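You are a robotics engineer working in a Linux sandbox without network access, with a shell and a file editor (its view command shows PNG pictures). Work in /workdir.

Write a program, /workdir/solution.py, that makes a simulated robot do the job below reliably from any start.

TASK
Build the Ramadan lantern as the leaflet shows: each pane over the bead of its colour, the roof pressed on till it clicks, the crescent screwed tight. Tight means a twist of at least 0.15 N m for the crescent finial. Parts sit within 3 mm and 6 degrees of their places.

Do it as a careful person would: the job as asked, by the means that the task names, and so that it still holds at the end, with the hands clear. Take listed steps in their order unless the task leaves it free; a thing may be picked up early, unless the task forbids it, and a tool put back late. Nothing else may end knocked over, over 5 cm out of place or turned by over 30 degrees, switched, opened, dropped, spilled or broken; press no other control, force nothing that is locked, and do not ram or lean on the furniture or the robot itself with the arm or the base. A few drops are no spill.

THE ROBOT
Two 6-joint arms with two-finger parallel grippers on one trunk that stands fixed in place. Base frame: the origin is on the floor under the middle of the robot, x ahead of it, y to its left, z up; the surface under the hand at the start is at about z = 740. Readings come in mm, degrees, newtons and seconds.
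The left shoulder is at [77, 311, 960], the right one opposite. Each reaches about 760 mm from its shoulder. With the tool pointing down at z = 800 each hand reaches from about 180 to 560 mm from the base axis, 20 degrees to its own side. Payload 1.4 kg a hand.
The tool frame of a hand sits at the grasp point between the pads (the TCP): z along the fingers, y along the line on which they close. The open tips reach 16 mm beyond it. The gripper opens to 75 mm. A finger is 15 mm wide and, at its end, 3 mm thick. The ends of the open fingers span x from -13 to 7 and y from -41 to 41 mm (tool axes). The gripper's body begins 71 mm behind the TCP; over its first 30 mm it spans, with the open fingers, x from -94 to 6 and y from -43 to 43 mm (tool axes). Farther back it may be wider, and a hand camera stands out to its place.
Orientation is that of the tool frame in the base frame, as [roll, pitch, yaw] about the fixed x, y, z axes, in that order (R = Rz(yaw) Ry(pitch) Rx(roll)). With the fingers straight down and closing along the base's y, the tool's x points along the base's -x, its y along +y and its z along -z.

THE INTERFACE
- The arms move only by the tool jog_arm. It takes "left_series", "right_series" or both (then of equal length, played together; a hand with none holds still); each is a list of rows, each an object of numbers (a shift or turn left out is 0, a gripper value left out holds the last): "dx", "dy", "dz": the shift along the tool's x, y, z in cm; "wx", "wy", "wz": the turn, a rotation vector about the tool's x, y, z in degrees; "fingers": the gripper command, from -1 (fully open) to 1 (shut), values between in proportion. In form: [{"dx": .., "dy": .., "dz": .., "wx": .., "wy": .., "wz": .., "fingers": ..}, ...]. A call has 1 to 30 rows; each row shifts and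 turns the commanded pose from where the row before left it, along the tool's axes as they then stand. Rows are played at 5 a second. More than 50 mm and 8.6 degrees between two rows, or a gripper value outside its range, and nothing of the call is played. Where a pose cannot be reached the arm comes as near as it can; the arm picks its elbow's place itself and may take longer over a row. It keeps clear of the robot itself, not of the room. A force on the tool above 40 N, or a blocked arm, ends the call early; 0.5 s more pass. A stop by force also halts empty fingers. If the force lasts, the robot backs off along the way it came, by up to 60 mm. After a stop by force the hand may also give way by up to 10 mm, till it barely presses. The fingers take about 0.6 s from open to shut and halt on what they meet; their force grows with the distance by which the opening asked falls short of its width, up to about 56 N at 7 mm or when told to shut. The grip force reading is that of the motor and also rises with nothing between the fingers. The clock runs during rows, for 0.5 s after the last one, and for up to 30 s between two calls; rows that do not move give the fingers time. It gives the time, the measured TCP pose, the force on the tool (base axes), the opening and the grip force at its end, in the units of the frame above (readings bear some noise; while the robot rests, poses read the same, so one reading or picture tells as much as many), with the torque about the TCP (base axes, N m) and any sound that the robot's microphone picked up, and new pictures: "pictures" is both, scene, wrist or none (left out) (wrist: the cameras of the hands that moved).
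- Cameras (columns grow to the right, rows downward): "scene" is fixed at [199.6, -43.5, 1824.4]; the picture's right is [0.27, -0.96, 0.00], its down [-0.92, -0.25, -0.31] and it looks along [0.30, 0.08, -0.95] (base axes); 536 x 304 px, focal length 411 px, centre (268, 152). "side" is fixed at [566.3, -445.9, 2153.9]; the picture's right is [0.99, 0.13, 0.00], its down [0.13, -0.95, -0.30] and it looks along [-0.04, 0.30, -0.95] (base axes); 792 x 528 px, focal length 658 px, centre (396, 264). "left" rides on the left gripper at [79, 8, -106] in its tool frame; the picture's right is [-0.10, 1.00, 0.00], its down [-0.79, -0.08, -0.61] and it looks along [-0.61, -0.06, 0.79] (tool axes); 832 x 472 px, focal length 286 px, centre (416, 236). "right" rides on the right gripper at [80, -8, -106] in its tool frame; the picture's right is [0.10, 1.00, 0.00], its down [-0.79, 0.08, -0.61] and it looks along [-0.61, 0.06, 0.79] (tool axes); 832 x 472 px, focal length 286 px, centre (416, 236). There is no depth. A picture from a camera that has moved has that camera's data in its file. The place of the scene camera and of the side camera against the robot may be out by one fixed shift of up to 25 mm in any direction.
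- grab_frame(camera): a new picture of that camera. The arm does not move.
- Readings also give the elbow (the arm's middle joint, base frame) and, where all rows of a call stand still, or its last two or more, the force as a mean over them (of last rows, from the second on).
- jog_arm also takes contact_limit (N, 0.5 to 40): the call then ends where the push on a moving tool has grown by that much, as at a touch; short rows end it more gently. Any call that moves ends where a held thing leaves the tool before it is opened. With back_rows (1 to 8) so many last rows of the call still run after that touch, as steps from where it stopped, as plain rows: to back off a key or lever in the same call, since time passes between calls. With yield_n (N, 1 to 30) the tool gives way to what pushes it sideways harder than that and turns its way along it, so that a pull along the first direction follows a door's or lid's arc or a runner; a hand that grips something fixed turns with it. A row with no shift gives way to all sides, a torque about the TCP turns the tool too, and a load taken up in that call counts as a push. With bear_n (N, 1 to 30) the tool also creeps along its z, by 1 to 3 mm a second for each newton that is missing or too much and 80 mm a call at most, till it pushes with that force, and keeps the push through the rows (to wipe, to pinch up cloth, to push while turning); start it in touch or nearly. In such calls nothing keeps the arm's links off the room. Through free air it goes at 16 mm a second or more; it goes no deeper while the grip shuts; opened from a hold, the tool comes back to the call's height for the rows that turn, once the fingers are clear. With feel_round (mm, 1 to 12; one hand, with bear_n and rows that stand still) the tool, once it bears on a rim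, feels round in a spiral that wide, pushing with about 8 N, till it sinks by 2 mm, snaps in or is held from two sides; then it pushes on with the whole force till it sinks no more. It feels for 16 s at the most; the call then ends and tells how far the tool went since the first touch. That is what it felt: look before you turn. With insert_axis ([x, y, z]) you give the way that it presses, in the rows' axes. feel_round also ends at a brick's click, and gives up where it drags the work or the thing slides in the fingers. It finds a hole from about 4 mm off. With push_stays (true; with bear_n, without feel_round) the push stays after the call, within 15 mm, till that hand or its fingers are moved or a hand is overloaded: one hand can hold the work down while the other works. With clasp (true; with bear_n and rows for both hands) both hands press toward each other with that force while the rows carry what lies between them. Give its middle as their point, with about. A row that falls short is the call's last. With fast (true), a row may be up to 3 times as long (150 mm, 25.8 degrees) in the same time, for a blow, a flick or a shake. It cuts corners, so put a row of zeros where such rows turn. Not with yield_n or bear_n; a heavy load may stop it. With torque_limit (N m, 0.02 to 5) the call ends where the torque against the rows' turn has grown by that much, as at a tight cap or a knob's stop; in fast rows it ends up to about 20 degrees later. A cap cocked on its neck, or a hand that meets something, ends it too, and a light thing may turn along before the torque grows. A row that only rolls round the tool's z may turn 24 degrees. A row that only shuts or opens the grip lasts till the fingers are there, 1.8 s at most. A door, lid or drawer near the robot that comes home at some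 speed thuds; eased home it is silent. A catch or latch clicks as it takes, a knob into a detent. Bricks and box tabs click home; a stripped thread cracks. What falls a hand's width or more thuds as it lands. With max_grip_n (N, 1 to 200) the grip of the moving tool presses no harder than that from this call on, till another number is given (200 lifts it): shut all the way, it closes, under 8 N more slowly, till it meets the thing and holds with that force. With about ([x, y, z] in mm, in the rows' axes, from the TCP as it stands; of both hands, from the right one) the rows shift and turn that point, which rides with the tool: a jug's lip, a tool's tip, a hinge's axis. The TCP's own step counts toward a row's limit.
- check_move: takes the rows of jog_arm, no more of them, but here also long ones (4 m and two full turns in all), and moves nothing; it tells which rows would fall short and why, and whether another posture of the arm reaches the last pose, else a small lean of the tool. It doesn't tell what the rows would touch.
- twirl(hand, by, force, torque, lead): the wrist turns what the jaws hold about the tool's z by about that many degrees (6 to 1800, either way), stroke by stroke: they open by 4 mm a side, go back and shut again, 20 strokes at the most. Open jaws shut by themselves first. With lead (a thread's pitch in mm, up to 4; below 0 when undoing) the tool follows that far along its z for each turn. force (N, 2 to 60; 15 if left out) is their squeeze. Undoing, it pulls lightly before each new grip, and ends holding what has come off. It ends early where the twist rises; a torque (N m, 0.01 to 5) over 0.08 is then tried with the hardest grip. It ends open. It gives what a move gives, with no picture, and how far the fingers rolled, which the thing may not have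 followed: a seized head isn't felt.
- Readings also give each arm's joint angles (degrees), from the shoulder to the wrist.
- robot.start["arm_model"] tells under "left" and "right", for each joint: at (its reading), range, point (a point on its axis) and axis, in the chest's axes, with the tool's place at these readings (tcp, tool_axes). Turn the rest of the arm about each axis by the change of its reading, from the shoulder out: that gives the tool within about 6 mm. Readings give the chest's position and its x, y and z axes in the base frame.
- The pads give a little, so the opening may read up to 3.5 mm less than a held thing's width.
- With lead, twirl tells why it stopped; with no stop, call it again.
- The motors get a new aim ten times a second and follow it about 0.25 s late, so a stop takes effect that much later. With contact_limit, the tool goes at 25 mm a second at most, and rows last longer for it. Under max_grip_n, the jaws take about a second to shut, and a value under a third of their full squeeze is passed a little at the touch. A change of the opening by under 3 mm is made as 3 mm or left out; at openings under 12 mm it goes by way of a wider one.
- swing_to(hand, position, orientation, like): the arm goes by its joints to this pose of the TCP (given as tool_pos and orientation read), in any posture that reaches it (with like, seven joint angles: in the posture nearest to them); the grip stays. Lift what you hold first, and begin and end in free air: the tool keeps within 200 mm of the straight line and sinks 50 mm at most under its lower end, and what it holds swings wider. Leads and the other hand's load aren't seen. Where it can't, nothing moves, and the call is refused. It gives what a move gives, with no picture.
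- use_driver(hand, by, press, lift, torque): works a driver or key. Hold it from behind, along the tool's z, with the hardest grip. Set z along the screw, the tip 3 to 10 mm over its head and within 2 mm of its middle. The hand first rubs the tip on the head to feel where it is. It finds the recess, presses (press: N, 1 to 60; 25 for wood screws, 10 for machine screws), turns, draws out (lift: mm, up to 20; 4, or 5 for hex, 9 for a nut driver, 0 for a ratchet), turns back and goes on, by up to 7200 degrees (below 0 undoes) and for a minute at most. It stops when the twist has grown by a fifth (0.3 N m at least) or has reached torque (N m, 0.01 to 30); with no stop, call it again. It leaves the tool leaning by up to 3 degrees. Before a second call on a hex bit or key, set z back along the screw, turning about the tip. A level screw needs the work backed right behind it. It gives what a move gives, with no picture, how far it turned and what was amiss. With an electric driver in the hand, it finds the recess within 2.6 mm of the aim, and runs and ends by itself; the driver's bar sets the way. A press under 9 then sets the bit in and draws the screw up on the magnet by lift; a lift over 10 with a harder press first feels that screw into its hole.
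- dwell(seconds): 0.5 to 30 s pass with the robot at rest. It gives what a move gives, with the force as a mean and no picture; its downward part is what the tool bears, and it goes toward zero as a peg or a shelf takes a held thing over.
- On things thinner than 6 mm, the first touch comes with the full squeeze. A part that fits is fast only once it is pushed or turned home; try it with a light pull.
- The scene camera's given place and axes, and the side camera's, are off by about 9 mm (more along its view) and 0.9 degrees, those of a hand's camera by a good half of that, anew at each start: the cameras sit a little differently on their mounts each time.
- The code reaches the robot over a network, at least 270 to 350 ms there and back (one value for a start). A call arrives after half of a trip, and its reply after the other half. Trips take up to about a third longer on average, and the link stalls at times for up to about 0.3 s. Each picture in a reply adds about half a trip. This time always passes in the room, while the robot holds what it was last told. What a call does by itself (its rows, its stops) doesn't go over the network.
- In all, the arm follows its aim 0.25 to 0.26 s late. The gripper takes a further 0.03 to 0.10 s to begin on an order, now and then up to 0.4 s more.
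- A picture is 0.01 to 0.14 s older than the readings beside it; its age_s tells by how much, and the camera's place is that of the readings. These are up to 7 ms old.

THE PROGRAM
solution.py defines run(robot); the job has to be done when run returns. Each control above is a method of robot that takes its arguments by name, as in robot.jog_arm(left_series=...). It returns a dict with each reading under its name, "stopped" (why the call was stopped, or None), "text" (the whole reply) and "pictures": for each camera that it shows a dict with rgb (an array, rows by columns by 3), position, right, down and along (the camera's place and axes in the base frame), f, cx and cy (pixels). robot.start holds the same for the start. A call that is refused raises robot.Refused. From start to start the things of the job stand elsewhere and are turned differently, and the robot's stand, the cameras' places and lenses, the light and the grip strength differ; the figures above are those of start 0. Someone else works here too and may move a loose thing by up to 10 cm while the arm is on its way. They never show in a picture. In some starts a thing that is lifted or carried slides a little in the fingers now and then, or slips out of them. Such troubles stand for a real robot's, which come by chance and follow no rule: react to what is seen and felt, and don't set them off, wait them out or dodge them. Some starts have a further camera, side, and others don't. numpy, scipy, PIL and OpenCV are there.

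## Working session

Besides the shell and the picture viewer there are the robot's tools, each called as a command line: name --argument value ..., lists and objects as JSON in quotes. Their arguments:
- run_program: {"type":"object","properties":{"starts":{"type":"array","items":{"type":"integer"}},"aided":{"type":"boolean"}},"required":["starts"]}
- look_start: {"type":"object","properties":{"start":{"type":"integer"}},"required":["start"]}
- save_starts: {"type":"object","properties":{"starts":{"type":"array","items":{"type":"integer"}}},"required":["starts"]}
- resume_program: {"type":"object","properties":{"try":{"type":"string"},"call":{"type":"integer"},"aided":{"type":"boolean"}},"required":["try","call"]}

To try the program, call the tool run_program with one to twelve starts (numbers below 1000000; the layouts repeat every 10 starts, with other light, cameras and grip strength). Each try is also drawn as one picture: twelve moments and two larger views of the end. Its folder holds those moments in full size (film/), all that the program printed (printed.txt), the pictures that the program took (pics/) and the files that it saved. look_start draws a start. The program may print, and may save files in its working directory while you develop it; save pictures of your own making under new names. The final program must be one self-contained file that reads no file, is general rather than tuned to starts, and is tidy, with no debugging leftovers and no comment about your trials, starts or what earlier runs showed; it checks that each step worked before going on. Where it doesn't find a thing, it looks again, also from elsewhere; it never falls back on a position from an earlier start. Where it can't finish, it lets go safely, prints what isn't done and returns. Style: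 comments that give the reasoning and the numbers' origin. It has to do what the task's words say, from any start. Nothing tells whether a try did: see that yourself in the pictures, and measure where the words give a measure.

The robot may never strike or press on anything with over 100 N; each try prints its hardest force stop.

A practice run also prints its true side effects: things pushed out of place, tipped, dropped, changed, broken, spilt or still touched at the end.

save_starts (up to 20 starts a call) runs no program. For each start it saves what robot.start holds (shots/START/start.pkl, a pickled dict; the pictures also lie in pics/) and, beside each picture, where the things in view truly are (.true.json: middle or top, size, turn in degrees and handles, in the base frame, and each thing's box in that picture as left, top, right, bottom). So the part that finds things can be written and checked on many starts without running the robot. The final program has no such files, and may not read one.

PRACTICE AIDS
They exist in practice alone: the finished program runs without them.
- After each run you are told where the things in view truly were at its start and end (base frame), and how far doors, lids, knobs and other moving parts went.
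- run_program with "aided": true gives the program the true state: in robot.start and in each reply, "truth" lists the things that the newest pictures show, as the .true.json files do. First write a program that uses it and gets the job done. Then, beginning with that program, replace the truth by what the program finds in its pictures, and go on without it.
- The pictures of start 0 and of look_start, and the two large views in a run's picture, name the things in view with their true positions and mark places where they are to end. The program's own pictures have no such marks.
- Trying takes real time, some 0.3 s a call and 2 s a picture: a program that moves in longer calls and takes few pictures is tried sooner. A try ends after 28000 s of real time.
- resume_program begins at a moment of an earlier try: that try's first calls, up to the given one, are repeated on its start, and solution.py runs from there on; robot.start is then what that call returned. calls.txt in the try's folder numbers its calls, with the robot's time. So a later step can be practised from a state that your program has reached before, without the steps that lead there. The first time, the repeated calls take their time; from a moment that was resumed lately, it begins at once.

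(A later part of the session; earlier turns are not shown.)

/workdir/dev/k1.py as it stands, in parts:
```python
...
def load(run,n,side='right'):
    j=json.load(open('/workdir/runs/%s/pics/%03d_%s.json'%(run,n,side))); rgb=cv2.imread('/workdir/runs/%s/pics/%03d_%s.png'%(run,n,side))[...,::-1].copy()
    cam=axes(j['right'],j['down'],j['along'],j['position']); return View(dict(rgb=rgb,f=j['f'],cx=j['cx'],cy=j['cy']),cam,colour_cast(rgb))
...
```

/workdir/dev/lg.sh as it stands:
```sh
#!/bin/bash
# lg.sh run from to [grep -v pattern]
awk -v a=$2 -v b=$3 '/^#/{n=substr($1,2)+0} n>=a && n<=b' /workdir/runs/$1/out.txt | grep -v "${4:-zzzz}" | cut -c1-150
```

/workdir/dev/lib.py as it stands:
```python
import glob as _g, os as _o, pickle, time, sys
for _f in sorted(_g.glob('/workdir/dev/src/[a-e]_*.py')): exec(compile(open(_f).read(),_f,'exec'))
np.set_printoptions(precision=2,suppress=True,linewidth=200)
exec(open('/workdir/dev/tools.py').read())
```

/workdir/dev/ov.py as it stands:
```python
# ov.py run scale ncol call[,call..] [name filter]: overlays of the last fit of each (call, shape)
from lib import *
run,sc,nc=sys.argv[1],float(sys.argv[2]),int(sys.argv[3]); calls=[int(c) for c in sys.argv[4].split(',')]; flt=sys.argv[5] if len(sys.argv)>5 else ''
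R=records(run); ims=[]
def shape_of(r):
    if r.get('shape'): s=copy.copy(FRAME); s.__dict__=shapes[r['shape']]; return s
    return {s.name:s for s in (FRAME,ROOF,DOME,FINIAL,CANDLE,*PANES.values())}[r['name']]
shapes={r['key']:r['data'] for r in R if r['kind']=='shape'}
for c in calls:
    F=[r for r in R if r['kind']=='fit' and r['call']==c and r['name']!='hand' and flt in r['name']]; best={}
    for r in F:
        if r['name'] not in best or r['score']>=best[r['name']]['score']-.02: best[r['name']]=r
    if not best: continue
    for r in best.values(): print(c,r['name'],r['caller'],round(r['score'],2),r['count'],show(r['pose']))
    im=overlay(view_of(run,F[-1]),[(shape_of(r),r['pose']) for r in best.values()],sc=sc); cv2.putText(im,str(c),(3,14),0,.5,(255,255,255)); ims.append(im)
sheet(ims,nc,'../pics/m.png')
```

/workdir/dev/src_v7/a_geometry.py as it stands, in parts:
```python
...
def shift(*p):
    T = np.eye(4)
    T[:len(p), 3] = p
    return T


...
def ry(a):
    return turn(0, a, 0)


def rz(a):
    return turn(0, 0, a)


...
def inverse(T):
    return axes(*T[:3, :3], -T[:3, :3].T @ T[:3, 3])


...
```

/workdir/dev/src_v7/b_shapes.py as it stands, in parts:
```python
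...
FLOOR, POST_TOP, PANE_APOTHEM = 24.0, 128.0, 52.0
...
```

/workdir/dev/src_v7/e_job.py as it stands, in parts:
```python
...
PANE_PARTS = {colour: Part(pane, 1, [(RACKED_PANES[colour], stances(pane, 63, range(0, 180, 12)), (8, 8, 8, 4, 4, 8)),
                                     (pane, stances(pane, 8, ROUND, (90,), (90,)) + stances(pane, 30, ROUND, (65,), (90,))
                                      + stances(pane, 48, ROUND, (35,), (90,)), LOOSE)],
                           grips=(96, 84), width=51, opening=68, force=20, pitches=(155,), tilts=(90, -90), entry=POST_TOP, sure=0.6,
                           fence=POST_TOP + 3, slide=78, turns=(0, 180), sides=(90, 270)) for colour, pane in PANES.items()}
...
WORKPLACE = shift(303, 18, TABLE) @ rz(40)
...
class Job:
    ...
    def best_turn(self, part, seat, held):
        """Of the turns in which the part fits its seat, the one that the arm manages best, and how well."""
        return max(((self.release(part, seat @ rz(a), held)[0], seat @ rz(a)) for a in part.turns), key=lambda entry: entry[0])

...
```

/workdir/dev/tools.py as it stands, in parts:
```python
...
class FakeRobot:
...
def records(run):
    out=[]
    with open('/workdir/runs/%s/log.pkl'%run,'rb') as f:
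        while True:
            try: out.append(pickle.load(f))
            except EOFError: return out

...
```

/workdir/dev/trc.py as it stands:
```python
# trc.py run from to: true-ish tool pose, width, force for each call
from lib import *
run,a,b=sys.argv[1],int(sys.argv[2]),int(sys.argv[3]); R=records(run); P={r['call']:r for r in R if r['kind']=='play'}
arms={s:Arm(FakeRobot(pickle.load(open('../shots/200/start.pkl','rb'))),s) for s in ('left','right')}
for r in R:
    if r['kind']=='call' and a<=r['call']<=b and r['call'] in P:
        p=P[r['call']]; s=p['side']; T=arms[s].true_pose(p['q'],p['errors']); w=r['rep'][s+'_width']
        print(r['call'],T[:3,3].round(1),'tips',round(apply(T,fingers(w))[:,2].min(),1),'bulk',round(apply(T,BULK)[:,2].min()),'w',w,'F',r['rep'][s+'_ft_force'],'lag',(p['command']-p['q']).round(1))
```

```bash
cd /workdir/dev; python trc.py 036_start3004 416 430; python trc.py 036_start3004 286 292;  python trc.py 036_start3004 360 384; ./lg.sh 036_start3004 286 400 'hardest' | grep -i 'text\|stop' | head
```

```text
416 [570.4 348.3 852.7] tips 834.8 bulk 907 w 68.2 F [-7.8, -1.4, -1.2] lag [-0.9 -0.3  1.4  1.2 -0.8 -0.9]
417 [568.6 348.1 844.7] tips 827.0 bulk 901 w 68.2 F [-3.0, -0.2, 0.8] lag [-0.9 -0.4  1.3  1.3 -0.7 -0.9]
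418 [569.9 348.6 842.8] tips 825.2 bulk 900 w 51.4 F [0.3, 0.3, -0.2] lag [-0.9 -1.1  2.   1.1 -0.7 -0.8]
419 [573.  347.8 883.9] tips 866.3 bulk 940 w 51.4 F [-3.6, -0.1, -1.8] lag [-0.8 -1.9  1.2  1.1 -0.7 -0.8]
420 [285.7  69.1 968.1] tips 950.5 bulk 1024 w 51.4 F [-1.7, 2.9, -1.3] lag [-1.   0.7 -4.4  4.2 -1.3 -1.5]
421 [285.8  69.  968.2] tips 950.6 bulk 1024 w 51.4 F [-1.7, 1.7, -1.1] lag [-1.   0.6 -4.4  4.1 -1.3 -1.5]
422 [282.   70.8 952.8] tips 935.4 bulk 1008 w 51.4 F [2.4, -1.6, 0.7] lag [-0.9 -0.6 -3.2  3.3 -2.  -1.5]
423 [282.   70.9 952.8] tips 935.4 bulk 1008 w 51.4 F [1.4, -1.7, -0.5] lag [-0.9 -0.6 -3.2  3.3 -2.  -1.5]
424 [284.3  66.6 952.9] tips 935.6 bulk 1008 w 51.4 F [-1.3, 2.0, -0.4] lag [-0.9  0.  -3.7  3.1 -1.7 -1.5]
425 [284.3  66.5 953. ] tips 935.7 bulk 1009 w 51.4 F [-2.1, 1.9, -1.0] lag [-0.9  0.  -3.7  3.1 -1.7 -1.5]
426 [280.6  70.7 951.9] tips 934.6 bulk 1007 w 51.4 F [1.6, -1.8, 0.2] lag [-0.9 -0.3 -3.7  3.7 -1.7 -1.6]
427 [280.6  70.7 951.9] tips 934.6 bulk 1007 w 51.4 F [1.5, -0.9, 0.2] lag [-0.9 -0.3 -3.7  3.7 -1.7 -1.6]
428 [288.1  72.4 952.4] tips 935.0 bulk 1007 w 51.4 F [-1.9, 1.0, -1.5] lag [-0.8  0.5 -4.4  3.5 -1.8 -1.4]
429 [288.1  72.3 952.5] tips 935.1 bulk 1007 w 51.4 F [-1.7, 0.3, -1.0] lag [-0.7  0.6 -4.5  3.6 -1.8 -1.4]
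430 [284.7  68.8 951.6] tips 934.3 bulk 1007 w 51.4 F [-1.3, 2.5, -1.3] lag [-0.9  0.4 -4.3  3.6 -1.8 -1.1]
286 [476.6 483.1 775.4] tips 756.7 bulk 790 w 57.0 F [0.6, 1.0, 6.5] lag [-0.1  0.7  1.2 -3.8 -3.2 -0.4]
287 [476.6 482.4 775.3] tips 756.7 bulk 789 w 56.8 F [-3.9, 0.0, 6.2] lag [-0.1  0.9  1.2 -3.5 -3.6 -0.3]
288 [478.1 481.7 808. ] tips 789.3 bulk 821 w 56.8 F [-1.4, 0.1, -1.3] lag [ 0.  -1.5  0.4 -0.4 -0.8 -0.1]
289 [383.  490.4 964.2] tips 947.1 bulk 1018 w 7.7 F [1.6, 0.1, 1.2] lag [ 0.7 -1.2  0.8 -0.3 -0.8 -0.3]
290 [417.3 516.3 893.9] tips 877.0 bulk 959 w 7.7 F [-1.5, -1.0, -0.2] lag [ 0.6  0.3  0.2  0.  -0.8  0.1]
292 [387.3 497.3 961.4] tips 944.3 bulk 1011 w 20.2 F [1.4, 1.5, -0.4] lag [-0.6 -0.7 -1.1  3.2 -0.  -0.1]
360 [470.5 480.9 768.2] tips 750.2 bulk 786 w 59.0 F [3.6, 2.3, 5.3] lag [-0.8  1.1  1.4 -0.2 -1.3  0.5]
361 [469.5 479.8 765.8] tips 747.8 bulk 787 w 59.0 F [0.9, 2.6, 6.4] lag [-0.5  1.6  1.   0.1 -2.8 -0.1]
362 [462.3 475.3 763.4] tips 744.9 bulk 784 w 20.8 F [1.8, 1.5, 5.2] lag [-0.5  1.6  0.9 -1.9 -1.4 -0.8]
363 [465.6 474.6 763. ] tips 743.7 bulk 784 w 67.8 F [1.0, 0.1, 5.5] lag [-0.2  1.6  0.7 -1.  -1.7 -1. ]
364 [467.2 475.2 797.8] tips 779.0 bulk 820 w 67.8 F [2.4, 0.3, -2.1] lag [-0.2 -0.7 -0.2  0.9 -0.6 -0.5]
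365 [377.6 489.2 960.9] tips 943.8 bulk 1017 w 5.8 F [2.7, 1.3, 0.8] lag [ 0.2 -0.8  0.5 -0.3 -0.1 -0.2]
366 [414.  516.  893.4] tips 876.5 bulk 960 w 5.8 F [1.1, 1.8, 0.4] lag [ 0.1  0.4  1.  -0.5  0.3  0.1]
367 [466.7 480.7 799.5] tips 780.2 bulk 819 w 68.2 F [0.4, -0.4, 1.8] lag [-0.2  0.7  0.7 -0.4  0.4  0.3]
369 [379.1 491.3 962.9] tips 945.8 bulk 1017 w 26.2 F [0.4, -0.8, -0.7] lag [-0.3 -0.3 -0.2  0.1  0.1 -0.3]
370 [414.7 517.1 892.7] tips 875.7 bulk 958 w 6.4 F [0.3, 0.0, 1.6] lag [ 0.   0.8 -0.1  0.3 -0.2 -0.4]
372 [385.9 497.7 959.7] tips 942.6 bulk 1011 w 29.1 F [1.2, 1.2, 1.5] lag [-0.7 -0.6 -0.9  2.8  0.5 -0.1]
373 [385.5 497.2 959.7] tips 942.6 bulk 1010 w 6.6 F [1.6, 1.3, 0.2] lag [-0.4 -0.5 -1.1  2.9 -0.2 -0.2]
374 [422.6 526.4 893.2] tips 876.2 bulk 955 w 6.6 F [0.4, 0.1, 1.0] lag [-0.3  0.1  0.7  2.1 -0.2 -0.4]
375 [422.5 526.4 893. ] tips 876.0 bulk 955 w 6.6 F [-0.2, 0.0, 1.2] lag [-0.3  0.1  0.8  2.  -0.2 -0.4]
376 [476.  492.7 800.2] tips 781.8 bulk 822 w 67.7 F [-0.9, 0.4, 1.1] lag [-1.  -0.5  2.6  0.9 -0.4 -0.5]
377 [475.9 492.7 800.1] tips 781.6 bulk 822 w 67.7 F [0.0, 0.7, 1.0] lag [-1.  -0.6  2.6  0.9 -0.4 -0.6]
379 [380.5 490.8 963.7] tips 946.5 bulk 1018 w 34.7 F [4.2, 3.3, 0.7] lag [-0.4 -0.8  0.3  0.3  0.3 -0.3]
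380 [413.8 516.3 898.9] tips 882.0 bulk 965 w 5.4 F [-0.3, -0.3, 1.0] lag [ 0.1  0.9  0.6 -0.6  0.2 -0.2]
382 [ 258.9  360.6 1020. ] tips 1002.6 bulk 1067 w 68.2 F [-0.9, 1.4, -1.5] lag [-0.7  1.1 -3.2  4.1 -0.1 -0.2]
383 [416.8 327.7 958.3] tips 941.0 bulk 1009 w 38.2 F [-4.1, 0.1, -0.8] lag [-0.8  0.6 -2.4  3.3 -0.6 -0.9]
384 [417.2 327.8 957.9] tips 940.7 bulk 1009 w 17.3 F [-2.3, 1.1, 0.1] lag [-0.8  0.5 -2.4  3.4 -0.6 -0.9]
#291 STOP stopped in row 13 (left hand): the arm was blocked (forearm on something outside); the commanded pose is now the measured one
green pane: stopped in row 13 (left hand): the arm was blocked (forearm on something outside); the commanded pose is now the measured one; trying agai
#336 STOP stopped in row 24 (left hand): the arm was blocked; the commanded pose is now the measured one
green pane: stopped in row 24 (left hand): the arm was blocked; the commanded pose is now the measured one; trying again
#368 STOP stopped in row 25 (left hand): the arm was blocked; the commanded pose is now the measured one
green pane: stopped in row 25 (left hand): the arm was blocked; the commanded pose is now the measured one; trying again
#371 STOP stopped in row 11 (left hand): the arm was blocked (forearm on something outside); the commanded pose is now the measured one
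green pane: stopped in row 11 (left hand): the arm was blocked (forearm on something outside); the commanded pose is now the measured one; trying agai
#378 STOP stopped in row 23 (left hand): the arm was blocked; the commanded pose is now the measured one
green pane: stopped in row 23 (left hand): the arm was blocked; the commanded pose is now the measured one; trying again
```

```bash
cd /workdir/dev; python ov.py 036_start3000 1.0 2 294,304,317,331; cat lib.py | head -70
```

```text
294 red pane fit 0.9 103 [345.4 -0.5 881.0 | yaw 43.7 tilt 0.1]
294 frame follow_lantern 0.77 360 [308.8 30.4 740.8 | yaw -16.2 tilt 0.2]
304 red pane fit 0.87 124 [344.9 -7.0 866.5 | yaw 43.6 tilt 1.8]
304 frame follow_lantern 0.77 334 [308.6 30.3 740.9 | yaw -16.2 tilt 0.2]
317 red pane fit 0.87 124 [344.3 -8.1 866.1 | yaw 44.3 tilt 1.6]
317 frame follow_lantern 0.77 331 [308.2 30.6 740.5 | yaw -16.2 tilt 0.2]
331 red pane fit 0.87 124 [345.0 -6.7 866.4 | yaw 43.8 tilt 1.2]
331 frame follow_lantern 0.76 334 [307.9 30.5 740.6 | yaw -16.1 tilt 0.2]
import glob as _g, os as _o, pickle, time, sys
for _f in sorted(_g.glob('/workdir/dev/src/[a-e]_*.py')): exec(compile(open(_f).read(),_f,'exec'))
np.set_printoptions(precision=2,suppress=True,linewidth=200)
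exec(open('/workdir/dev/tools.py').read())
```

View /workdir/pics/m.png

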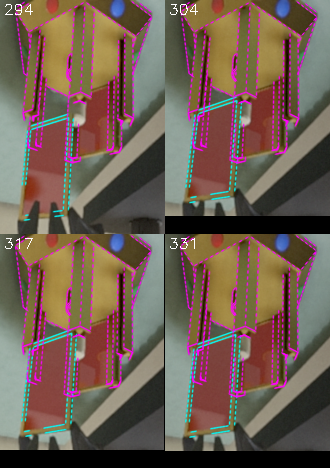

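```bash
cd /workdir/dev; python ov.py 036_start3000 3.0 2 296,304; python - <<'E'
from lib import *
R=[r for r in records('036_start3000') if r['kind']=='call' and r['rep'].get('truth') and 292<=r['call']<=350]
for r in R:
    t=r['rep']['truth']; print(r['call'],[(x['name'],np.round(x['centre'],1).tolist(),x['yaw'],x['tilt']) for x in t if 'red pane' in x['name'] or 'frame' in x['name']])
E
```

```text
296 red pane fit 0.89 113 [342.8 -5.5 870.7 | yaw 43.6 tilt 0.4]
296 frame follow_lantern 0.75 337 [308.8 30.2 741.0 | yaw -16.1 tilt 0.2]
304 red pane fit 0.87 124 [344.9 -7.0 866.5 | yaw 43.6 tilt 1.8]
304 frame follow_lantern 0.77 334 [308.6 30.3 740.9 | yaw -16.2 tilt 0.2]
292 [('lantern frame', [317.0, 26.0, 804.0], -135.0, 0), ('red pane', [245.0, 359.0, 982.0], -90.0, 135), ('red pane', [281.0, 63.0, 815.0], -136.0, 0)]
293 [('lantern frame', [317.0, 26.0, 804.0], -135.0, 0), ('red pane', [353.0, -4.0, 931.0], -137.0, 179), ('red pane', [281.0, 63.0, 815.0], -136.0, 0)]
294 [('lantern frame', [317.0, 26.0, 804.0], -135.0, 0), ('red pane', [353.0, -4.0, 931.0], -137.0, 179), ('red pane', [281.0, 63.0, 815.0], -136.0, 0)]
295 [('lantern frame', [317.0, 26.0, 804.0], -135.0, 0), ('red pane', [351.0, -7.0, 919.0], -139.0, 179), ('red pane', [281.0, 63.0, 815.0], -136.0, 0)]
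296 [('lantern frame', [317.0, 26.0, 804.0], -135.0, 0), ('red pane', [351.0, -7.0, 919.0], -139.0, 179), ('red pane', [281.0, 63.0, 815.0], -136.0, 0)]
297 [('lantern frame', [317.0, 26.0, 804.0], -135.0, 0), ('red pane', [353.0, -9.0, 918.0], -139.0, 179), ('red pane', [281.0, 63.0, 815.0], -136.0, 0)]
298 [('lantern frame', [317.0, 26.0, 804.0], -135.0, 0), ('red pane', [353.0, -10.0, 920.0], -139.0, 178), ('red pane', [281.0, 63.0, 815.0], -136.0, 0)]
299 [('lantern frame', [317.0, 26.0, 804.0], -135.0, 0), ('red pane', [353.0, -9.0, 916.0], -139.0, 179), ('red pane', [281.0, 63.0, 815.0], -136.0, 0)]
300 [('lantern frame', [317.0, 26.0, 804.0], -135.0, 0), ('red pane', [354.0, -10.0, 916.0], -139.0, 179), ('red pane', [281.0, 63.0, 815.0], -136.0, 0)]
301 [('lantern frame', [317.0, 26.0, 804.0], -135.0, 0), ('red pane', [354.0, -10.0, 915.0], -139.0, 179), ('red pane', [281.0, 63.0, 815.0], -136.0, 0)]
302 [('lantern frame', [317.0, 26.0, 804.0], -135.0, 0), ('red pane', [354.0, -10.0, 915.0], -139.0, 179), ('red pane', [281.0, 63.0, 815.0], -136.0, 0)]
303 [('lantern frame', [317.0, 26.0, 804.0], -135.0, 0), ('red pane', [354.0, -10.0, 915.0], -138.0, 179), ('red pane', [281.0, 63.0, 815.0], -136.0, 0)]
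304 [('lantern frame', [317.0, 26.0, 804.0], -135.0, 0), ('red pane', [354.0, -10.0, 915.0], -138.0, 179), ('red pane', [281.0, 63.0, 815.0], -136.0, 0)]
305 [('lantern frame', [317.0, 26.0, 804.0], -135.0, 0), ('red pane', [352.0, -9.0, 923.0], -138.0, 179), ('red pane', [281.0, 63.0, 815.0], -136.0, 0)]
306 [('lantern frame', [317.0, 26.0, 804.0], -135.0, 0), ('red pane', [352.0, -9.0, 923.0], -138.0, 179), ('red pane', [281.0, 63.0, 815.0], -136.0, 0)]
307 [('lantern frame', [317.0, 26.0, 804.0], -135.0, 0), ('red pane', [353.0, -9.0, 923.0], -138.0, 179), ('red pane', [281.0, 63.0, 815.0], -136.0, 0)]
308 [('lantern frame', [317.0, 26.0, 804.0], -135.0, 0), ('red pane', [352.0, -10.0, 924.0], -138.0, 179), ('red pane', [281.0, 63.0, 815.0], -136.0, 0)]
309 [('lantern frame', [317.0, 26.0, 804.0], -135.0, 0), ('red pane', [352.0, -9.0, 922.0], -138.0, 179), ('red pane', [281.0, 63.0, 815.0], -136.0, 0)]
310 [('lantern frame', [317.0, 26.0, 804.0], -135.0, 0), ('red pane', [352.0, -9.0, 920.0], -138.0, 179), ('red pane', [281.0, 63.0, 815.0], -136.0, 0)]
311 [('lantern frame', [317.0, 26.0, 804.0], -135.0, 0), ('red pane', [352.0, -10.0, 920.0], -138.0, 179), ('red pane', [281.0, 63.0, 815.0], -136.0, 0)]
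312 [('lantern frame', [317.0, 26.0, 804.0], -135.0, 0), ('red pane', [353.0, -10.0, 916.0], -138.0, 179), ('red pane', [281.0, 63.0, 815.0], -136.0, 0)]
313 [('lantern frame', [317.0, 26.0, 804.0], -135.0, 0), ('red pane', [353.0, -11.0, 915.0], -138.0, 179), ('red pane', [281.0, 63.0, 815.0], -136.0, 0)]
314 [('lantern frame', [317.0, 26.0, 804.0], -135.0, 0), ('red pane', [353.0, -11.0, 915.0], -138.0, 180), ('red pane', [281.0, 63.0, 815.0], -136.0, 0)]
315 [('lantern frame', [317.0, 26.0, 804.0], -135.0, 0), ('red pane', [354.0, -11.0, 915.0], -138.0, 180), ('red pane', [281.0, 63.0, 815.0], -136.0, 0)]
316 [('lantern frame', [317.0, 26.0, 804.0], -135.0, 0), ('red pane', [354.0, -11.0, 915.0], -138.0, 180), ('red pane', [281.0, 63.0, 815.0], -136.0, 0)]
317 [('lantern frame', [317.0, 26.0, 804.0], -135.0, 0), ('red pane', [354.0, -11.0, 915.0], -138.0, 180), ('red pane', [281.0, 63.0, 815.0], -136.0, 0)]
318 [('lantern frame', [317.0, 26.0, 804.0], -135.0, 0), ('red pane', [350.0, -10.0, 924.0], -139.0, 178), ('red pane', [281.0, 63.0, 815.0], -136.0, 0)]
319 [('lantern frame', [317.0, 26.0, 804.0], -135.0, 0), ('red pane', [350.0, -10.0, 924.0], -139.0, 178), ('red pane', [281.0, 63.0, 815.0], -136.0, 0)]
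320 [('lantern frame', [317.0, 26.0, 804.0], -135.0, 0), ('red pane', [350.0, -9.0, 919.0], -139.0, 179), ('red pane', [281.0, 63.0, 815.0], -136.0, 0)]
321 [('lantern frame', [317.0, 26.0, 804.0], -135.0, 0), ('red pane', [352.0, -9.0, 919.0], -139.0, 179), ('red pane', [281.0, 63.0, 815.0], -136.0, 0)]
322 [('lantern frame', [317.0, 26.0, 804.0], -135.0, 0), ('red pane', [351.0, -7.0, 920.0], -139.0, 179), ('red pane', [281.0, 63.0, 815.0], -136.0, 0)]
323 [('lantern frame', [317.0, 26.0, 804.0], -135.0, 0), ('red pane', [352.0, -7.0, 920.0], -139.0, 179), ('red pane', [281.0, 63.0, 815.0], -136.0, 0)]
324 [('lantern frame', [317.0, 26.0, 804.0], -135.0, 0), ('red pane', [352.0, -8.0, 921.0], -139.0, 179), ('red pane', [281.0, 63.0, 815.0], -136.0, 0)]
325 [('lantern frame', [317.0, 26.0, 804.0], -135.0, 0), ('red pane', [352.0, -8.0, 919.0], -139.0, 179), ('red pane', [281.0, 63.0, 815.0], -136.0, 0)]
326 [('lantern frame', [317.0, 26.0, 804.0], -135.0, 0), ('red pane', [353.0, -9.0, 918.0], -139.0, 179), ('red pane', [281.0, 63.0, 815.0], -136.0, 0)]
327 [('lantern frame', [317.0, 26.0, 804.0], -135.0, 0), ('red pane', [354.0, -9.0, 916.0], -139.0, 179), ('red pane', [281.0, 63.0, 815.0], -136.0, 0)]
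328 [('lantern frame', [317.0, 26.0, 804.0], -135.0, 0), ('red pane', [354.0, -10.0, 915.0], -139.0, 179), ('red pane', [281.0, 63.0, 815.0], -136.0, 0)]
329 [('lantern frame', [317.0, 26.0, 804.0], -135.0, 0), ('red pane', [354.0, -10.0, 915.0], -138.0, 179), ('red pane', [281.0, 63.0, 815.0], -136.0, 0)]
330 [('lantern frame', [317.0, 26.0, 804.0], -135.0, 0), ('red pane', [354.0, -10.0, 915.0], -138.0, 179), ('red pane', [281.0, 63.0, 815.0], -136.0, 0)]
331 [('lantern frame', [317.0, 26.0, 804.0], -135.0, 0), ('red pane', [354.0, -10.0, 915.0], -138.0, 179), ('red pane', [281.0, 63.0, 815.0], -136.0, 0)]
332 [('lantern frame', [317.0, 26.0, 804.0], -135.0, 0), ('red pane', [354.0, -10.0, 924.0], -138.0, 178), ('red pane', [281.0, 63.0, 815.0], -136.0, 0)]
333 [('lantern frame', [317.0, 26.0, 804.0], -135.0, 0), ('red pane', [354.0, -10.0, 924.0], -138.0, 178), ('red pane', [281.0, 63.0, 815.0], -136.0, 0)]
334 [('lantern frame', [317.0, 26.0, 804.0], -135.0, 0), ('red pane', [354.0, -10.0, 922.0], -138.0, 178), ('red pane', [281.0, 63.0, 815.0], -136.0, 0)]
335 [('lantern frame', [317.0, 26.0, 804.0], -135.0, 0), ('red pane', [354.0, -11.0, 922.0], -138.0, 178), ('red pane', [281.0, 63.0, 815.0], -136.0, 0)]
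336 [('lantern frame', [317.0, 26.0, 804.0], -135.0, 0), ('red pane', [354.0, -11.0, 922.0], -138.0, 178), ('red pane', [281.0, 63.0, 815.0], -136.0, 0)]
337 [('lantern frame', [317.0, 26.0, 804.0], -135.0, 0), ('red pane', [354.0, -11.0, 924.0], -138.0, 178), ('red pane', [281.0, 63.0, 815.0], -136.0, 0)]
338 [('lantern frame', [317.0, 26.0, 804.0], -135.0, 0), ('red pane', [352.0, -12.0, 922.0], -138.0, 178), ('red pane', [281.0, 63.0, 815.0], -136.0, 0)]
339 [('lantern frame', [317.0, 26.0, 804.0], -135.0, 0), ('red pane', [352.0, -11.0, 922.0], -138.0, 178), ('red pane', [281.0, 63.0, 815.0], -136.0, 0)]
340 [('lantern frame', [317.0, 26.0, 804.0], -135.0, 0), ('red pane', [353.0, -11.0, 918.0], -138.0, 179), ('red pane', [281.0, 63.0, 815.0], -136.0, 0)]
341 [('lantern frame', [317.0, 26.0, 804.0], -135.0, 0), ('red pane', [353.0, -11.0, 915.0], -138.0, 179), ('red pane', [281.0, 63.0, 815.0], -136.0, 0)]
342 [('lantern frame', [317.0, 26.0, 804.0], -135.0, 0), ('red pane', [354.0, -12.0, 915.0], -138.0, 179), ('red pane', [281.0, 63.0, 815.0], -136.0, 0)]
343 [('lantern frame', [317.0, 26.0, 804.0], -135.0, 0), ('red pane', [354.0, -12.0, 915.0], -138.0, 178), ('red pane', [281.0, 63.0, 815.0], -136.0, 0)]
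344 [('lantern frame', [317.0, 26.0, 804.0], -135.0, 0), ('red pane', [354.0, -12.0, 915.0], -138.0, 178), ('red pane', [281.0, 63.0, 815.0], -136.0, 0)]
345 [('lantern frame', [317.0, 26.0, 804.0], -135.0, 0), ('red pane', [354.0, -12.0, 915.0], -138.0, 178), ('red pane', [281.0, 63.0, 815.0], -136.0, 0)]
346 [('lantern frame', [317.0, 26.0, 804.0], -135.0, 0), ('red pane', [351.0, -9.0, 921.0], -138.0, 179), ('red pane', [281.0, 63.0, 815.0], -136.0, 0)]
347 [('lantern frame', [317.0, 26.0, 804.0], -135.0, 0), ('red pane', [351.0, -9.0, 921.0], -138.0, 179), ('red pane', [281.0, 63.0, 815.0], -136.0, 0)]
348 [('lantern frame', [317.0, 26.0, 804.0], -135.0, 0), ('red pane', [351.0, -11.0, 920.0], -138.0, 179), ('red pane', [281.0, 63.0, 815.0], -136.0, 0)]
349 [('lantern frame', [317.0, 26.0, 804.0], -135.0, 0), ('red pane', [352.0, -11.0, 919.0], -138.0, 179), ('red pane', [281.0, 63.0, 815.0], -136.0, 0)]
350 [('lantern frame', [317.0, 26.0, 804.0], -135.0, 0), ('red pane', [352.0, -11.0, 916.0], -138.0, 179), ('red pane', [281.0, 63.0, 815.0], -136.0, 0)]
```

```bash
cd /workdir/dev; cat mock.py; cat > m1.py <<'E'
from lib import *
job=Job(FakeRobot(pickle.load(open('../shots/200/start.pkl','rb')))); job.frame=WORKPLACE
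part=PANE_PARTS['red']
for arm in (job.left,job.right):
  job.arm=arm; print(arm.side)
  for face in range(0,360,60):
    seat=rz(face)@shift(0,PANE_APOTHEM,FLOOR); row=[]
    for pitch in (70,80,90,95,100,105,110,120,130,230,240,250,255,260,265,270,280,290):
        g=shift(0,0,84)@rz(90)@ry(pitch)@shift(0,0,-15)
        row.append('%d:%d'%(pitch,max(-9,job.best_turn(part,seat,inverse(g))[0])))
    print(face,' '.join(row))
E
python m1.py
```

```text
# mock.py seed drops...: the job on an ideal robot with ideal vision (smoke test of planning and recovery)
from lib import *
import json
seed=int(sys.argv[1]); DROPS={n:1 for n in sys.argv[2:] if n[0]!='-'}; rng=np.random.default_rng(seed); VERB='-v' in sys.argv
import lib
if not VERB: lib.log=lambda *a: None
PARTS={p.shape.name:p for p in (CANDLE_PART,ROOF_PART,DOME_PART,FINIAL_PART,*PANE_PARTS.values())}
W=[]
for t in json.load(open('/workdir/shots/%d/pics/000_scene.true.json'%(200+seed%10)))['things']:
    n=[k for k in (*PARTS,'frame') if k in t['name'] and 'board' not in t['name']]
    if n: W.append(dict(name=n[0],T=tpose(t)))
FR=[o for o in W if o['name']=='frame'][0]; FR['T']=shift(*FR['T'][:2,3],TABLE)@rz(heading(FR['T'][:,0]))
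for n,p in PARTS.items():
    if not any(o['name']==n for o in W): W.append(dict(name=n,T=shift(480,300*p.side)@p.rests[0][1][0]))
def settle_on_table(o,T):
    o['T']=higher(T,TABLE-apply(T,PARTS[o['name']].shape.marks[:,0])[:,2].min())
def fall(o):
    p=PARTS[o['name']]; m=apply(o['T'],p.shape.middle); S=p.rests[1][1] if p is not FINIAL_PART else p.rests[0][1]
    if p.fence or p is CANDLE_PART: S=[T for T in S if abs(T[2,2])<.1]
    while True:
        xy=m[:2]+rng.normal(0,35,2)
        if norm(xy-FR['T'][:2,3])>140 and xy[0]>215 and all(norm(xy-q['T'][:2,3])>70 for q in W if q is not o): break
        m[:2]=xy if xy[0]>215 else m[:2]
    settle_on_table(o,shift(*xy)@S[rng.integers(len(S))]); print('fell',o['name'],show(o['T']))
class Mock:
    class Refused(Exception): pass
    def __init__(s):
        s.start=pickle.load(open('/workdir/shots/%d/start.pkl'%(200+seed%10),'rb')); s.a={k:Arm(s,k) for k in ('left','right')}; s.held={}; s.n=0; s.strokes=0
        for a in s.a.values(): a.w=75
    def reply(s,stopped=None,text=''):
        r=dict(s.start); r.update(stopped=stopped,text=text+(' now the measured' if stopped else '')); s.n+=1; NCALL[0]=s.n
        for k,a in s.a.items():
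            T=a.pose_of(a.q); r[k+'_tool_pos']=T[:3,3]; r[k+'_width']=a.w; r[k+'_wrist_torque']=[0,0,.4]
            r[k+'_orientation']=[math.degrees(math.atan2(T[2,1],T[2,2])),-math.degrees(math.asin(T[2,0])),heading(T[:,0])]
            if stopped: a.aim=T
        return r
    def jog_arm(s,**k):
        side='left' if 'left_series' in k else 'right'; a=s.a[side]; text=''; assert 0<len(k[side+'_series'])<=30
        for row in k[side+'_series']:
            x=np.array([row[n] for n in ('dx','dy','dz','wx','wy','wz')])*[10,10,10,1,1,1]; assert norm(x[:3])<50 and norm(x[3:])<8.6,x
            a.aim=a.aim@step(x); c=a.joints_of(a.aim)[0]; q=np.clip(a.q,c-FRICTION,c+FRICTION); T=a.pose_of(q); o,H=s.held.get(side,(None,None))
            if a.room(T)<-4: print('  room',round(a.room(T)),q)
            low=apply(T,fingers(a.w))[:,2].min() if o is None or o is FR else min(apply(T,fingers(a.w))[:,2].min(),apply(T@H,PARTS[o['name']].shape.marks[:,0])[:,2].min()+1)
            if o and o['name']=='roof' and (T@H)[2,3]<TABLE+ROOF_SEAT-2 and norm((a.pose_of(a.q)@H-FR['T'])[:2,3])<9: text='heard: snap'; continue
            if low>TABLE-.5 or T[2,3]>a.pose_of(a.q)[2,3]: a.q=q
            T=a.pose_of(a.q)
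            if o and o is not FR and not o.get('on'): o['T']=T@H
            if o is FR:
                new=shift(*(T@H)[:2,3],TABLE)@rz(heading((T@H)[:,0]))
                for b in W:
                    if b.get('on'): b['T']=new@inverse(FR['T'])@b['T']
                FR['T']=new
            if 'fingers' in row:
                w=(1-row['fingers'])*OPEN/2
                if o and w>a.w: s.release(side)
                if w<1 and not o:
                    near=[b for b in W if (FRAME if b is FR else PARTS[b['name']].shape).gaps(apply(inverse(b['T'])@T,PAD)).min()<4 and k.get('max_grip_n')]
                    near=sorted(near,key=lambda b:-b['T'][2,3])
                    if near: s.held[side]=(near[0],inverse(T)@near[0]['T']); a.w=15 if near[0] is FR else PARTS[near[0]['name']].width
                if side not in s.held: a.w=w
        if 'torque_limit' in k:
            s.strokes+=1
            if s.strokes>2: s.held[side][0]['T'][2,3]=TABLE+FINIAL_SEAT; return s.reply('the amount asked')
        return s.reply(text=text)
    def release(s,side):
        o,_=s.held.pop(side)
        if o is FR or o.get('on'): return
        p=PARTS[o['name']]; o['T']=end_over(p,o['T']) if p.fence and o['T'][2,2]<0 else o['T']; L=inverse(FR['T'])@o['T']
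        z={'candle':FLOOR,'roof':ROOF_SEAT,'dome':DOME_SEAT,'finial':FINIAL_START}.get(o['name'],FLOOR)
        if abs(norm(L[:2,3])-(52 if p.fence else 0))<6 and L[2,2]>.97 and L[2,3]<p.entry: o['T'][2,3]=TABLE+z; o['on']=True; print('seated',o['name'],'from',round(L[2,3]-z),'calls',s.n)
        elif apply(o['T'],p.shape.marks[:,0])[:,2].min()<TABLE+15: settle_on_table(o,o['T']); print('laid',o['name'],show(o['T']))
        else: fall(o)
    def dwell(s,seconds): return s.reply()
    def swing_to(s,**k): return s.reply()
    def grab_frame(s,camera): return s.reply()
def init(v,picture,camera,cast=None):
    v.rgb=picture['rgb']; v.f=picture['f']; v.centre=np.array([415.5,235.5]); v.camera=camera; v.blockers=[]; v.tones=np.zeros((472,832,3),np.float32); v.paints=np.zeros((6,472,832),bool)
def like(o,guess):
    if o is FR: return min((o['T']@rz(a) for a in ROUND[::4]),key=lambda T:angle(T[:3,0],guess[:3,0]))
    p=PARTS[o['name']]; Ts=[o['T']]+[end_over(p,o['T'])]*bool(p.fence)
    return min((T@rz(a) for T in Ts for a in (range(0,360,3) if p.turns is ROUND else p.turns)),key=lambda T:norm(amounts(inverse(guess)@T)[3:]))
def fit(v,shape,guess,spread=4.,*a,**k):
    if shape.name=='hand': return Fit(v.camera@inverse(R.a['left' if v.camera[1,3]>150 else 'right'].mount),.9,100,None)
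    near=[o for o in W if o['name']==shape.name.replace('wick','candle') and norm(apply(o['T'],shape.middle)-apply(guess,shape.middle))<35 and abs(o['T'][:3,2]@guess[:3,2])>.8]
    if near and not PARTS.get(shape.name,ROOF_PART).fence: near=[o for o in near if o['T'][:3,2]@guess[:3,2]>0]
    T=like(near[0],guess) if near else guess; n=len(v.edges(shape,T)[0])
    return Fit(T,.9 if near else .3,n,10*np.eye(6)) if n>=12 else NO_FIT
def search(v,shape,stances,around,radius,keep=8):
    return [o['T'] for o in W if o['name']==shape.name and (o is FR or not o.get('on')) and norm(apply(o['T'],shape.middle)[:2]-around[:2])<radius+45 and min(angle(S[:3,2],o['T'][:3,2]) for S in stances)<35]
def share(v,shape,T):
    return float(round(wrap(heading((inverse(FR['T'])@T)[:,0]))/60)%3==GLASS.index(shape.name[:-5])) if 'bead' in shape.name else 1.
View.__init__=init; View.fit=fit; View.search=search; View.share=share; View.colours=lambda v,s,T: np.ones(5)
colour_cast=lambda rgb:(0,0); Arm.calibrate=lambda arm,*a: arm.sightings.append(0)
h0=Job.hover
def hover(job,part,seat):
    n=part.shape.name
    if DROPS.get(n) or DROPS.get(n.split()[0]):
        DROPS[n]=DROPS[n.split()[0]]=0; arm=job.arm; f=rng.uniform(0,.62); over=job.frame@seat; H=TABLE+max(130,job.top)+18; a=job.raised(arm.tool,H)
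        arm.go(a,job.raised(shift(*(f*(over-a)[:2,3]))@a,H)); R.release(arm.side); R.a[arm.side].w=0; arm.hold()
    return h0(job,part,seat)
Job.hover=hover
R=Mock(); t=time.time(); run(R); print('time',round(time.time()-t),'calls',R.n,'on',sum(bool(o.get('on')) for o in W))
left
0 70:-9 80:-9 90:-9 95:-9 100:-9 105:-9 110:-9 120:-9 130:0 230:-9 240:-9 250:-9 255:-9 260:-9 265:-9 270:-9 280:-9 290:-9
60 70:-9 80:-9 90:-9 95:-9 100:-9 105:-9 110:-9 120:-9 130:-9 230:-9 240:-9 250:-9 255:-9 260:-9 265:-9 270:-9 280:-9 290:-9
120 70:-9 80:-9 90:-9 95:-2 100:4 105:10 110:14 120:15 130:15 230:7 240:4 250:-1 255:-1 260:-9 265:-9 270:-9 280:-9 290:-9
180 70:-9 80:-9 90:-3 95:-2 100:4 105:9 110:13 120:18 130:19 230:-9 240:-9 250:-9 255:-9 260:-9 265:-9 270:-9 280:-9 290:-9
240 70:-9 80:-9 90:-9 95:-2 100:4 105:10 110:14 120:15 130:15 230:5 240:4 250:-1 255:-5 260:-9 265:-9 270:-9 280:-9 290:-9
300 70:-9 80:-9 90:-9 95:-9 100:-7 105:3 110:9 120:13 130:14 230:14 240:14 250:13 255:10 260:4 265:-8 270:-9 280:-9 290:-9
right
0 70:-9 80:-9 90:-9 95:-9 100:0 105:6 110:9 120:12 130:12 230:11 240:4 250:-1 255:-9 260:-9 265:-9 270:-9 280:-9 290:-9
60 70:-9 80:-9 90:-9 95:-9 100:-9 105:-9 110:-9 120:-9 130:-9 230:-9 240:-9 250:-9 255:-9 260:-9 265:-9 270:-9 280:-9 290:-9
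120 70:-9 80:-9 90:-9 95:-9 100:-1 105:2 110:3 120:9 130:15 230:-9 240:-9 250:-9 255:-9 260:-9 265:-9 270:-9 280:-9 290:-9
180 70:-9 80:-9 90:-9 95:-9 100:-9 105:-9 110:-9 120:-9 130:-3 230:0 240:-5 250:-9 255:-9 260:-9 265:-9 270:-9 280:-9 290:-9
240 70:-9 80:-9 90:-9 95:-2 100:4 105:10 110:14 120:16 130:17 230:-9 240:-9 250:-9 255:-9 260:-9 265:-9 270:-9 280:-9 290:-9
300 70:-9 80:-9 90:-9 95:-2 100:4 105:10 110:14 120:18 130:18 230:-9 240:-9 250:-9 255:-9 260:-9 265:-9 270:-9 280:-9 290:-9
```

```bash
cd /workdir/dev; ./lg.sh 036_start3002 73 112 | head -60; python - <<'E'
from lib import *
R=[r for r in records('036_start3002') if r['kind']=='call' and r['rep'].get('truth') and 84<=r['call']<=107]
last=None
for r in R:
    t=r['rep']['truth']; s=[(x['name'][:3],np.round(x['centre']).astype(int).tolist(),x['yaw'],x['tilt']) for x in t if ('red pane' in x['name'] and x['centre'][1]<300) or 'frame' in x['name']]
    if s!=last: print(r['call'],s)
    last=s
E
```

```text
#73 TEXT heard: thud
red pane: dropped on purpose; trying again
#76 spot red pane 0.87 128 [406.6 265.2 746.4 | yaw 96.5 tilt 89.5]
#77 spot red pane 0.89 128 [506.1 274.9 748.7 | yaw -83.5 tilt 89.8]
#77 neighbours [('red pane', '[575.1 414.8 746.9 | yaw 93.7 tilt 1.6]'), ('red pane', '[541.2 388.5 751.9 | yaw -1.6 tilt 1.6]'), ('green pane', '[501
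#77 plan 33.88 125.0 [ 17.92 -13.54  -4.29  -6.17 -21.14  -9.  ]
#78 spot red pane 0.8 128 [509.5 275.4 749.2 | yaw -83.6 tilt 89.8]
#78 plan 33.74 125.0 [-3.15  1.33  2.26  1.43  0.21 -0.96]
#79 spot red pane 0.69 128 [508.5 276.3 750.6 | yaw -82.6 tilt 89.9]
#79 plan 33.67 125.0 [ 0.01 -0.45 -0.01 -0.4  -0.26 -1.11]
#88 short -8.7 True
#90 grip 51.5 [-1.19 -1.1  18.35]
#91 turn -25.72 0
#91 turn 1.93 1
#93 held 0.25 122 True [ 0.  0. -0.  0.  0.  0.]
#93 follow 0.81 214 [310.8 1.0 739.2 | yaw -20.6 tilt 0.5]
#93 enter 18.19 [ -0.85   2.97 122.19   0.39  -0.59  -0.27]
#94 held 0.23 123 True [ 0.  0. -0.  0.  0.  0.]
#94 follow 0.77 206 [309.9 1.4 739.0 | yaw -20.4 tilt 0.3]
#94 enter 6.04 [  0.5    1.91 110.04  -0.11  -0.19  -0.3 ]
#99 sunk 0.39 [ 0.41  0.33 -8.6 ]
#100 held 0.2 123 True [ 0.  0. -0.  0.  0.  0.]
#100 follow 0.74 179 [310.5 0.9 739.8 | yaw -20.6 tilt 0.4]
#100 enter -9.87 [ 1.22 -0.28 94.13  0.76 -1.75 -0.  ]
#102 down -0.99 [ 0.35 -0.6  -0.99  0.44 -0.29  0.11]
#105 lantern 0.85 403 [311.2 3.0 740.4 | yaw -20.4 tilt 0.2]
#105 inspect 0.18 56 (0.0, array([-0.26,  0.04,  6.86, -0.3 , -0.4 ,  0.44]))
#106 lantern 0.79 384 [310.0 1.2 740.9 | yaw -21.0 tilt 0.3]
#106 inspect 0.1 69 (0.0, array([ 0.22,  0.1 , 22.69, -0.03,  0.38,  1.6 ]))
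#107 lantern 0.83 454 [308.9 2.1 739.9 | yaw -20.5 tilt 0.1]
#107 inspect 0.13 56 (0.0, array([ 0.14,  0.26,  9.59, -0.62,  0.17, -0.44]))
red pane: it is not in its place; trying again
#109 spot red pane 0.0 0 
#110 spot red pane 0.92 100 [579.9 420.4 742.6 | yaw 96.2 tilt 1.1]
#111 spot red pane 1.0 100 [576.4 416.3 743.8 | yaw 96.6 tilt 0.6]
#111 neighbours [('green pane', '[584.8 267.4 746.1 | yaw 98.4 tilt 3.1]'), ('blue pane', '[582.3 339.1 744.2 | yaw 95.8 tilt 1.3]'), ('green pane', '
#111 plan 52.51 160.0 [-39.35  -2.83  18.94   1.96   5.51   6.33]
#112 spot red pane 1.0 100 [576.9 411.4 746.5 | yaw 96.0 tilt 0.8]
#112 plan 52.94 160.0 [-4.52 -4.15  1.51  0.08 -0.6   0.71]
84 [('lan', [321, 3, 804], 99.0, 0), ('red', [470, 270, 754], -84.0, 90)]
91 [('lan', [321, 3, 804], 99.0, 0), ('red', [465, 270, 783], -84.0, 91)]
92 [('lan', [321, 3, 804], 99.0, 0), ('red', [339, 48, 934], 107.0, 172)]
93 [('lan', [321, 3, 804], 99.0, 0), ('red', [360, 8, 934], 97.0, 178)]
94 [('lan', [321, 3, 804], 99.0, 0), ('red', [361, 9, 922], 98.0, 178)]
95 [('lan', [321, 3, 804], 99.0, 0), ('red', [363, 9, 920], 98.0, 178)]
96 [('lan', [321, 3, 804], 99.0, 0), ('red', [364, 7, 918], 98.0, 178)]
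97 [('lan', [321, 3, 804], 99.0, 0), ('red', [363, 9, 915], 97.0, 178)]
98 [('lan', [321, 3, 804], 99.0, 0), ('red', [363, 9, 911], 98.0, 177)]
99 [('lan', [321, 3, 804], 99.0, 0), ('red', [363, 9, 907], 98.0, 177)]
100 [('lan', [321, 3, 804], 99.0, 0), ('red', [363, 9, 906], 98.0, 177)]
101 [('lan', [321, 3, 804], 99.0, 0), ('red', [363, 10, 893], 98.0, 178)]
102 [('lan', [321, 3, 804], 99.0, 0), ('red', [363, 9, 890], 98.0, 178)]
103 [('lan', [321, 3, 804], 99.0, 0), ('red', [336, 2, 814], 115.0, 169)]
```

```bash
cd /workdir/dev; ./lg.sh 036_start3004 74 160 | head -90
```

```text
#74 TEXT heard: thud
red pane: dropped on purpose; trying again
#77 spot red pane 0.99 128 [460.1 166.2 740.3 | yaw -84.2 tilt 88.8]
#78 spot red pane 1.0 128 [462.1 167.2 738.7 | yaw -84.2 tilt 89.5]
#78 neighbours [('green pane', '[555.7 270.4 750.4 | yaw 89.5 tilt 2.9]'), ('blue pane', '[484.2 266.5 750.6 | yaw 95.0 tilt 1.1]')]
#78 plan 41.33 100.0 [-101.55   22.58   22.56   -2.34   23.09  -27.63]
#79 spot red pane 0.99 108 [458.8 165.7 740.1 | yaw -84.6 tilt 88.5]
#79 plan 41.14 100.0 [2.89 1.06 0.55 1.77 1.44 0.77]
#80 spot red pane 1.0 101 [459.2 166.5 740.7 | yaw -84.5 tilt 88.9]
#80 plan 41.24 100.0 [ 0.98  0.4   0.19 -0.7   0.07 -0.4 ]
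#88 short 0.82 True
#90 grip 51.2 [ 0.05  0.04 16.15]
#91 turn -55.58 0
#91 turn 6.08 1
#92 STOP stopped in row 6 (left hand): the held thing left the tool; the commanded pose is now the measured one
red pane: stopped in row 6 (left hand): the held thing left the tool; the commanded pose is now the measured one; trying again
#96 spot red pane 0.95 128 [496.8 169.8 740.2 | yaw -85.0 tilt 87.3]
#97 spot red pane 1.0 128 [396.8 157.4 738.3 | yaw 95.9 tilt 89.9]
#97 neighbours [('green pane', '[560.3 271.2 748.9 | yaw 93.7 tilt 0.3]'), ('blue pane', '[484.6 264.0 750.4 | yaw 96.0 tilt 0.7]')]
#97 plan 34.16 100.0 [-71.11  15.05  15.99  -2.42  22.56 -25.33]
#99 spot red pane 0.97 128 [495.1 169.2 740.7 | yaw -84.4 tilt 89.2]
#99 plan 32.72 100.0 [1.45 4.15 0.38 1.12 0.95 0.52]
#101 spot red pane 0.98 128 [495.3 169.7 741.1 | yaw -84.2 tilt 89.3]
#101 plan 32.6 100.0 [-0.47 -0.28 -0.1  -0.2  -0.5  -0.24]
#109 short -0.16 True
#111 grip 51.4 [-10.78   1.07  13.92]
#112 turn -55.14 0
#112 turn 6.37 1
#114 lantern 0.88 518 [310.6 16.0 739.8 | yaw -20.1 tilt 0.2]
#114 errors [-0.   -0.05  1.03  1.07 -0.24  3.35 -0.3  -1.04 -0.27] [310.8 16.1 739.9 | yaw -20.1 tilt 0.2]
#115 lantern 0.89 430 [314.5 13.6 738.6 | yaw -20.6 tilt 0.2]
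#118 held 0.94 57 False [-0.1  -0.09  0.24 -0.49  0.04  0.17]
#118 follow 0.9 419 [321.1 20.5 739.5 | yaw -20.0 tilt 0.1]
#118 enter 7.69 [  6.74  -8.99 111.69  -3.33  -3.32  -0.76]
#120 held 0.86 67 False [-0.11 -0.4   0.54 -0.38  0.26  0.2 ]
#120 follow 0.9 421 [320.8 20.5 739.4 | yaw -20.0 tilt 0.0]
#120 enter -5.16 [ 7.07 -5.61 98.84 -0.34 -0.87  1.35]
#123 held 0.86 69 True [-0.28 -0.34  0.66 -0.36 -0.27  0.87]
#123 follow 0.9 421 [320.5 20.3 739.0 | yaw -20.0 tilt 0.0]
#123 enter 3.72 [  3.53  -1.78 107.72  -0.34  -1.29  -0.1 ]
#132 sunk 0.78 [-0.92 -0.41 -8.22]
#133 held 0.87 63 True [-0.31 -0.5   0.61 -0.69  0.31 -0.01]
#133 follow 0.89 405 [319.9 19.8 738.2 | yaw -19.9 tilt 0.2]
#133 enter -7.64 [-2.25  0.37 96.36  0.86 -2.03 -0.16]
#135 down -2.62 [ 1.47  3.18 -2.63  0.87 -1.24 -0.45]
#139 lantern 0.88 448 [323.9 22.6 740.2 | yaw -19.7 tilt 0.2]
#139 inspect 0.93 24 (0.64, array([-0.02,  0.49, -5.86, -0.85, -0.39, -7.29]))
#139 took 256.84 25.12 291.3
#139 STATE 2
#139 ===== red pane
#140 spot red pane 0.98 100 [547.7 430.3 745.3 | yaw 98.6 tilt 1.0]
#142 spot red pane 0.98 100 [542.1 427.1 748.9 | yaw 95.3 tilt 0.7]
#142 neighbours [('green pane', '[553.9 277.0 749.8 | yaw 96.4 tilt 1.3]'), ('blue pane', '[549.4 350.3 748.3 | yaw 95.3 tilt 0.9]'), ('green pane', '
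#142 plan 57.27 165.0 [-2.25 -4.81  0.5   1.98 -1.88  9.33]
#143 spot red pane 0.98 100 [542.8 423.6 749.5 | yaw 94.8 tilt 0.6]
#143 plan 56.07 165.0 [-0.97 -2.25  0.22  0.44  0.37  0.02]
#144 spot red pane 0.99 100 [542.8 423.7 749.9 | yaw 95.1 tilt 0.8]
#144 plan 56.07 165.0 [-0.23  1.4   0.08 -0.09 -0.08 -0.55]
#158 short -3.19 False
#159 grip 51.4 [-2.09  1.13 -2.77]
#160 turn 11.93 0
```

```bash
cd /workdir/dev; python ov.py 036_start3004 2.2 3 123,133,139; python - <<'E'
from lib import *
R=[r for r in records('036_start3004') if r['kind']=='call' and r['rep'].get('truth') and 112<=r['call']<=140]
last=None
for r in R:
    t=r['rep']['truth']; s=[(x['name'][:3],np.round(x['centre']).astype(int).tolist(),x['yaw'],x['tilt']) for x in t if ('red pane' in x['name'] and x['centre'][1]<300) or 'frame' in x['name']]
    if s!=last: print(r['call'],s)
    last=s
E
cd ../runs; cat 03[0-3]*/out.txt 036_start153/out.txt | grep ' held ' | awk '{b=int($3*10); h[b]++} END{for(k in h) print k/10,h[k]}' | sort -n;  cat 03[0-3]*/out.txt 036_start153/out.txt | grep ' inspect ' | awk '$3>0.5{b=int($4/10); h[b]++} END{for(k in h) print "count",k*10,h[k]}' | sort -k2 -n | head -8
```

```text
123 red pane fit 0.86 69 [373.0 33.1 870.7 | yaw 99.9 tilt 1.3]
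123 frame follow_lantern 0.9 421 [320.5 20.3 739.0 | yaw -20.0 tilt 0.0]
133 red pane fit 0.87 63 [371.4 27.0 858.4 | yaw 99.9 tilt 2.1]
133 frame follow_lantern 0.89 405 [319.9 19.8 738.2 | yaw -19.9 tilt 0.2]
139 frame refit 0.88 448 [323.9 22.6 740.2 | yaw -19.7 tilt 0.2]
139 red pane inspect 0.92 24 [374.9 31.8 756.6 | yaw 93.0 tilt 0.6]
112 [('lan', [318, 13, 804], 100.0, 0), ('red', [444, 153, 771], -85.0, 90)]
113 [('lan', [318, 13, 804], 100.0, 0)]
116 [('lan', [318, 13, 804], 100.0, 0), ('red', [370, 21, 933], -81.0, 2)]
117 [('lan', [318, 13, 804], 100.0, 0), ('red', [370, 21, 932], -81.0, 2)]
119 [('lan', [318, 13, 804], 100.0, 0), ('red', [363, 17, 927], -81.0, 4)]
121 [('lan', [318, 13, 804], 100.0, 0), ('red', [361, 13, 935], -81.0, 5)]
124 [('lan', [318, 13, 804], 100.0, 0), ('red', [360, 10, 931], -82.0, 5)]
126 [('lan', [318, 13, 804], 100.0, 0), ('red', [360, 10, 933], -82.0, 5)]
128 [('lan', [318, 13, 804], 100.0, 0), ('red', [360, 10, 936], -82.0, 5)]
130 [('lan', [318, 13, 804], 100.0, 0), ('red', [360, 10, 932], -82.0, 5)]
131 [('lan', [318, 13, 804], 100.0, 0), ('red', [360, 10, 926], -82.0, 5)]
132 [('lan', [318, 13, 804], 100.0, 0), ('red', [361, 8, 923], -82.0, 5)]
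134 [('lan', [318, 13, 804], 100.0, 0), ('red', [357, 13, 841], -82.0, 5)]
135 [('lan', [318, 13, 804], 100.0, 0), ('red', [357, 11, 837], -83.0, 5)]
136 [('lan', [318, 13, 804], 100.0, 0), ('red', [359, 16, 815], -92.0, 4)]
0 2
0.5 56
0.6 64
0.7 125
0.8 271
0.9 282
1 1
count 30 70
count 40 29
count 50 10
count 60 12
count 70 12
count 80 2
count 100 20
count 110 1
```

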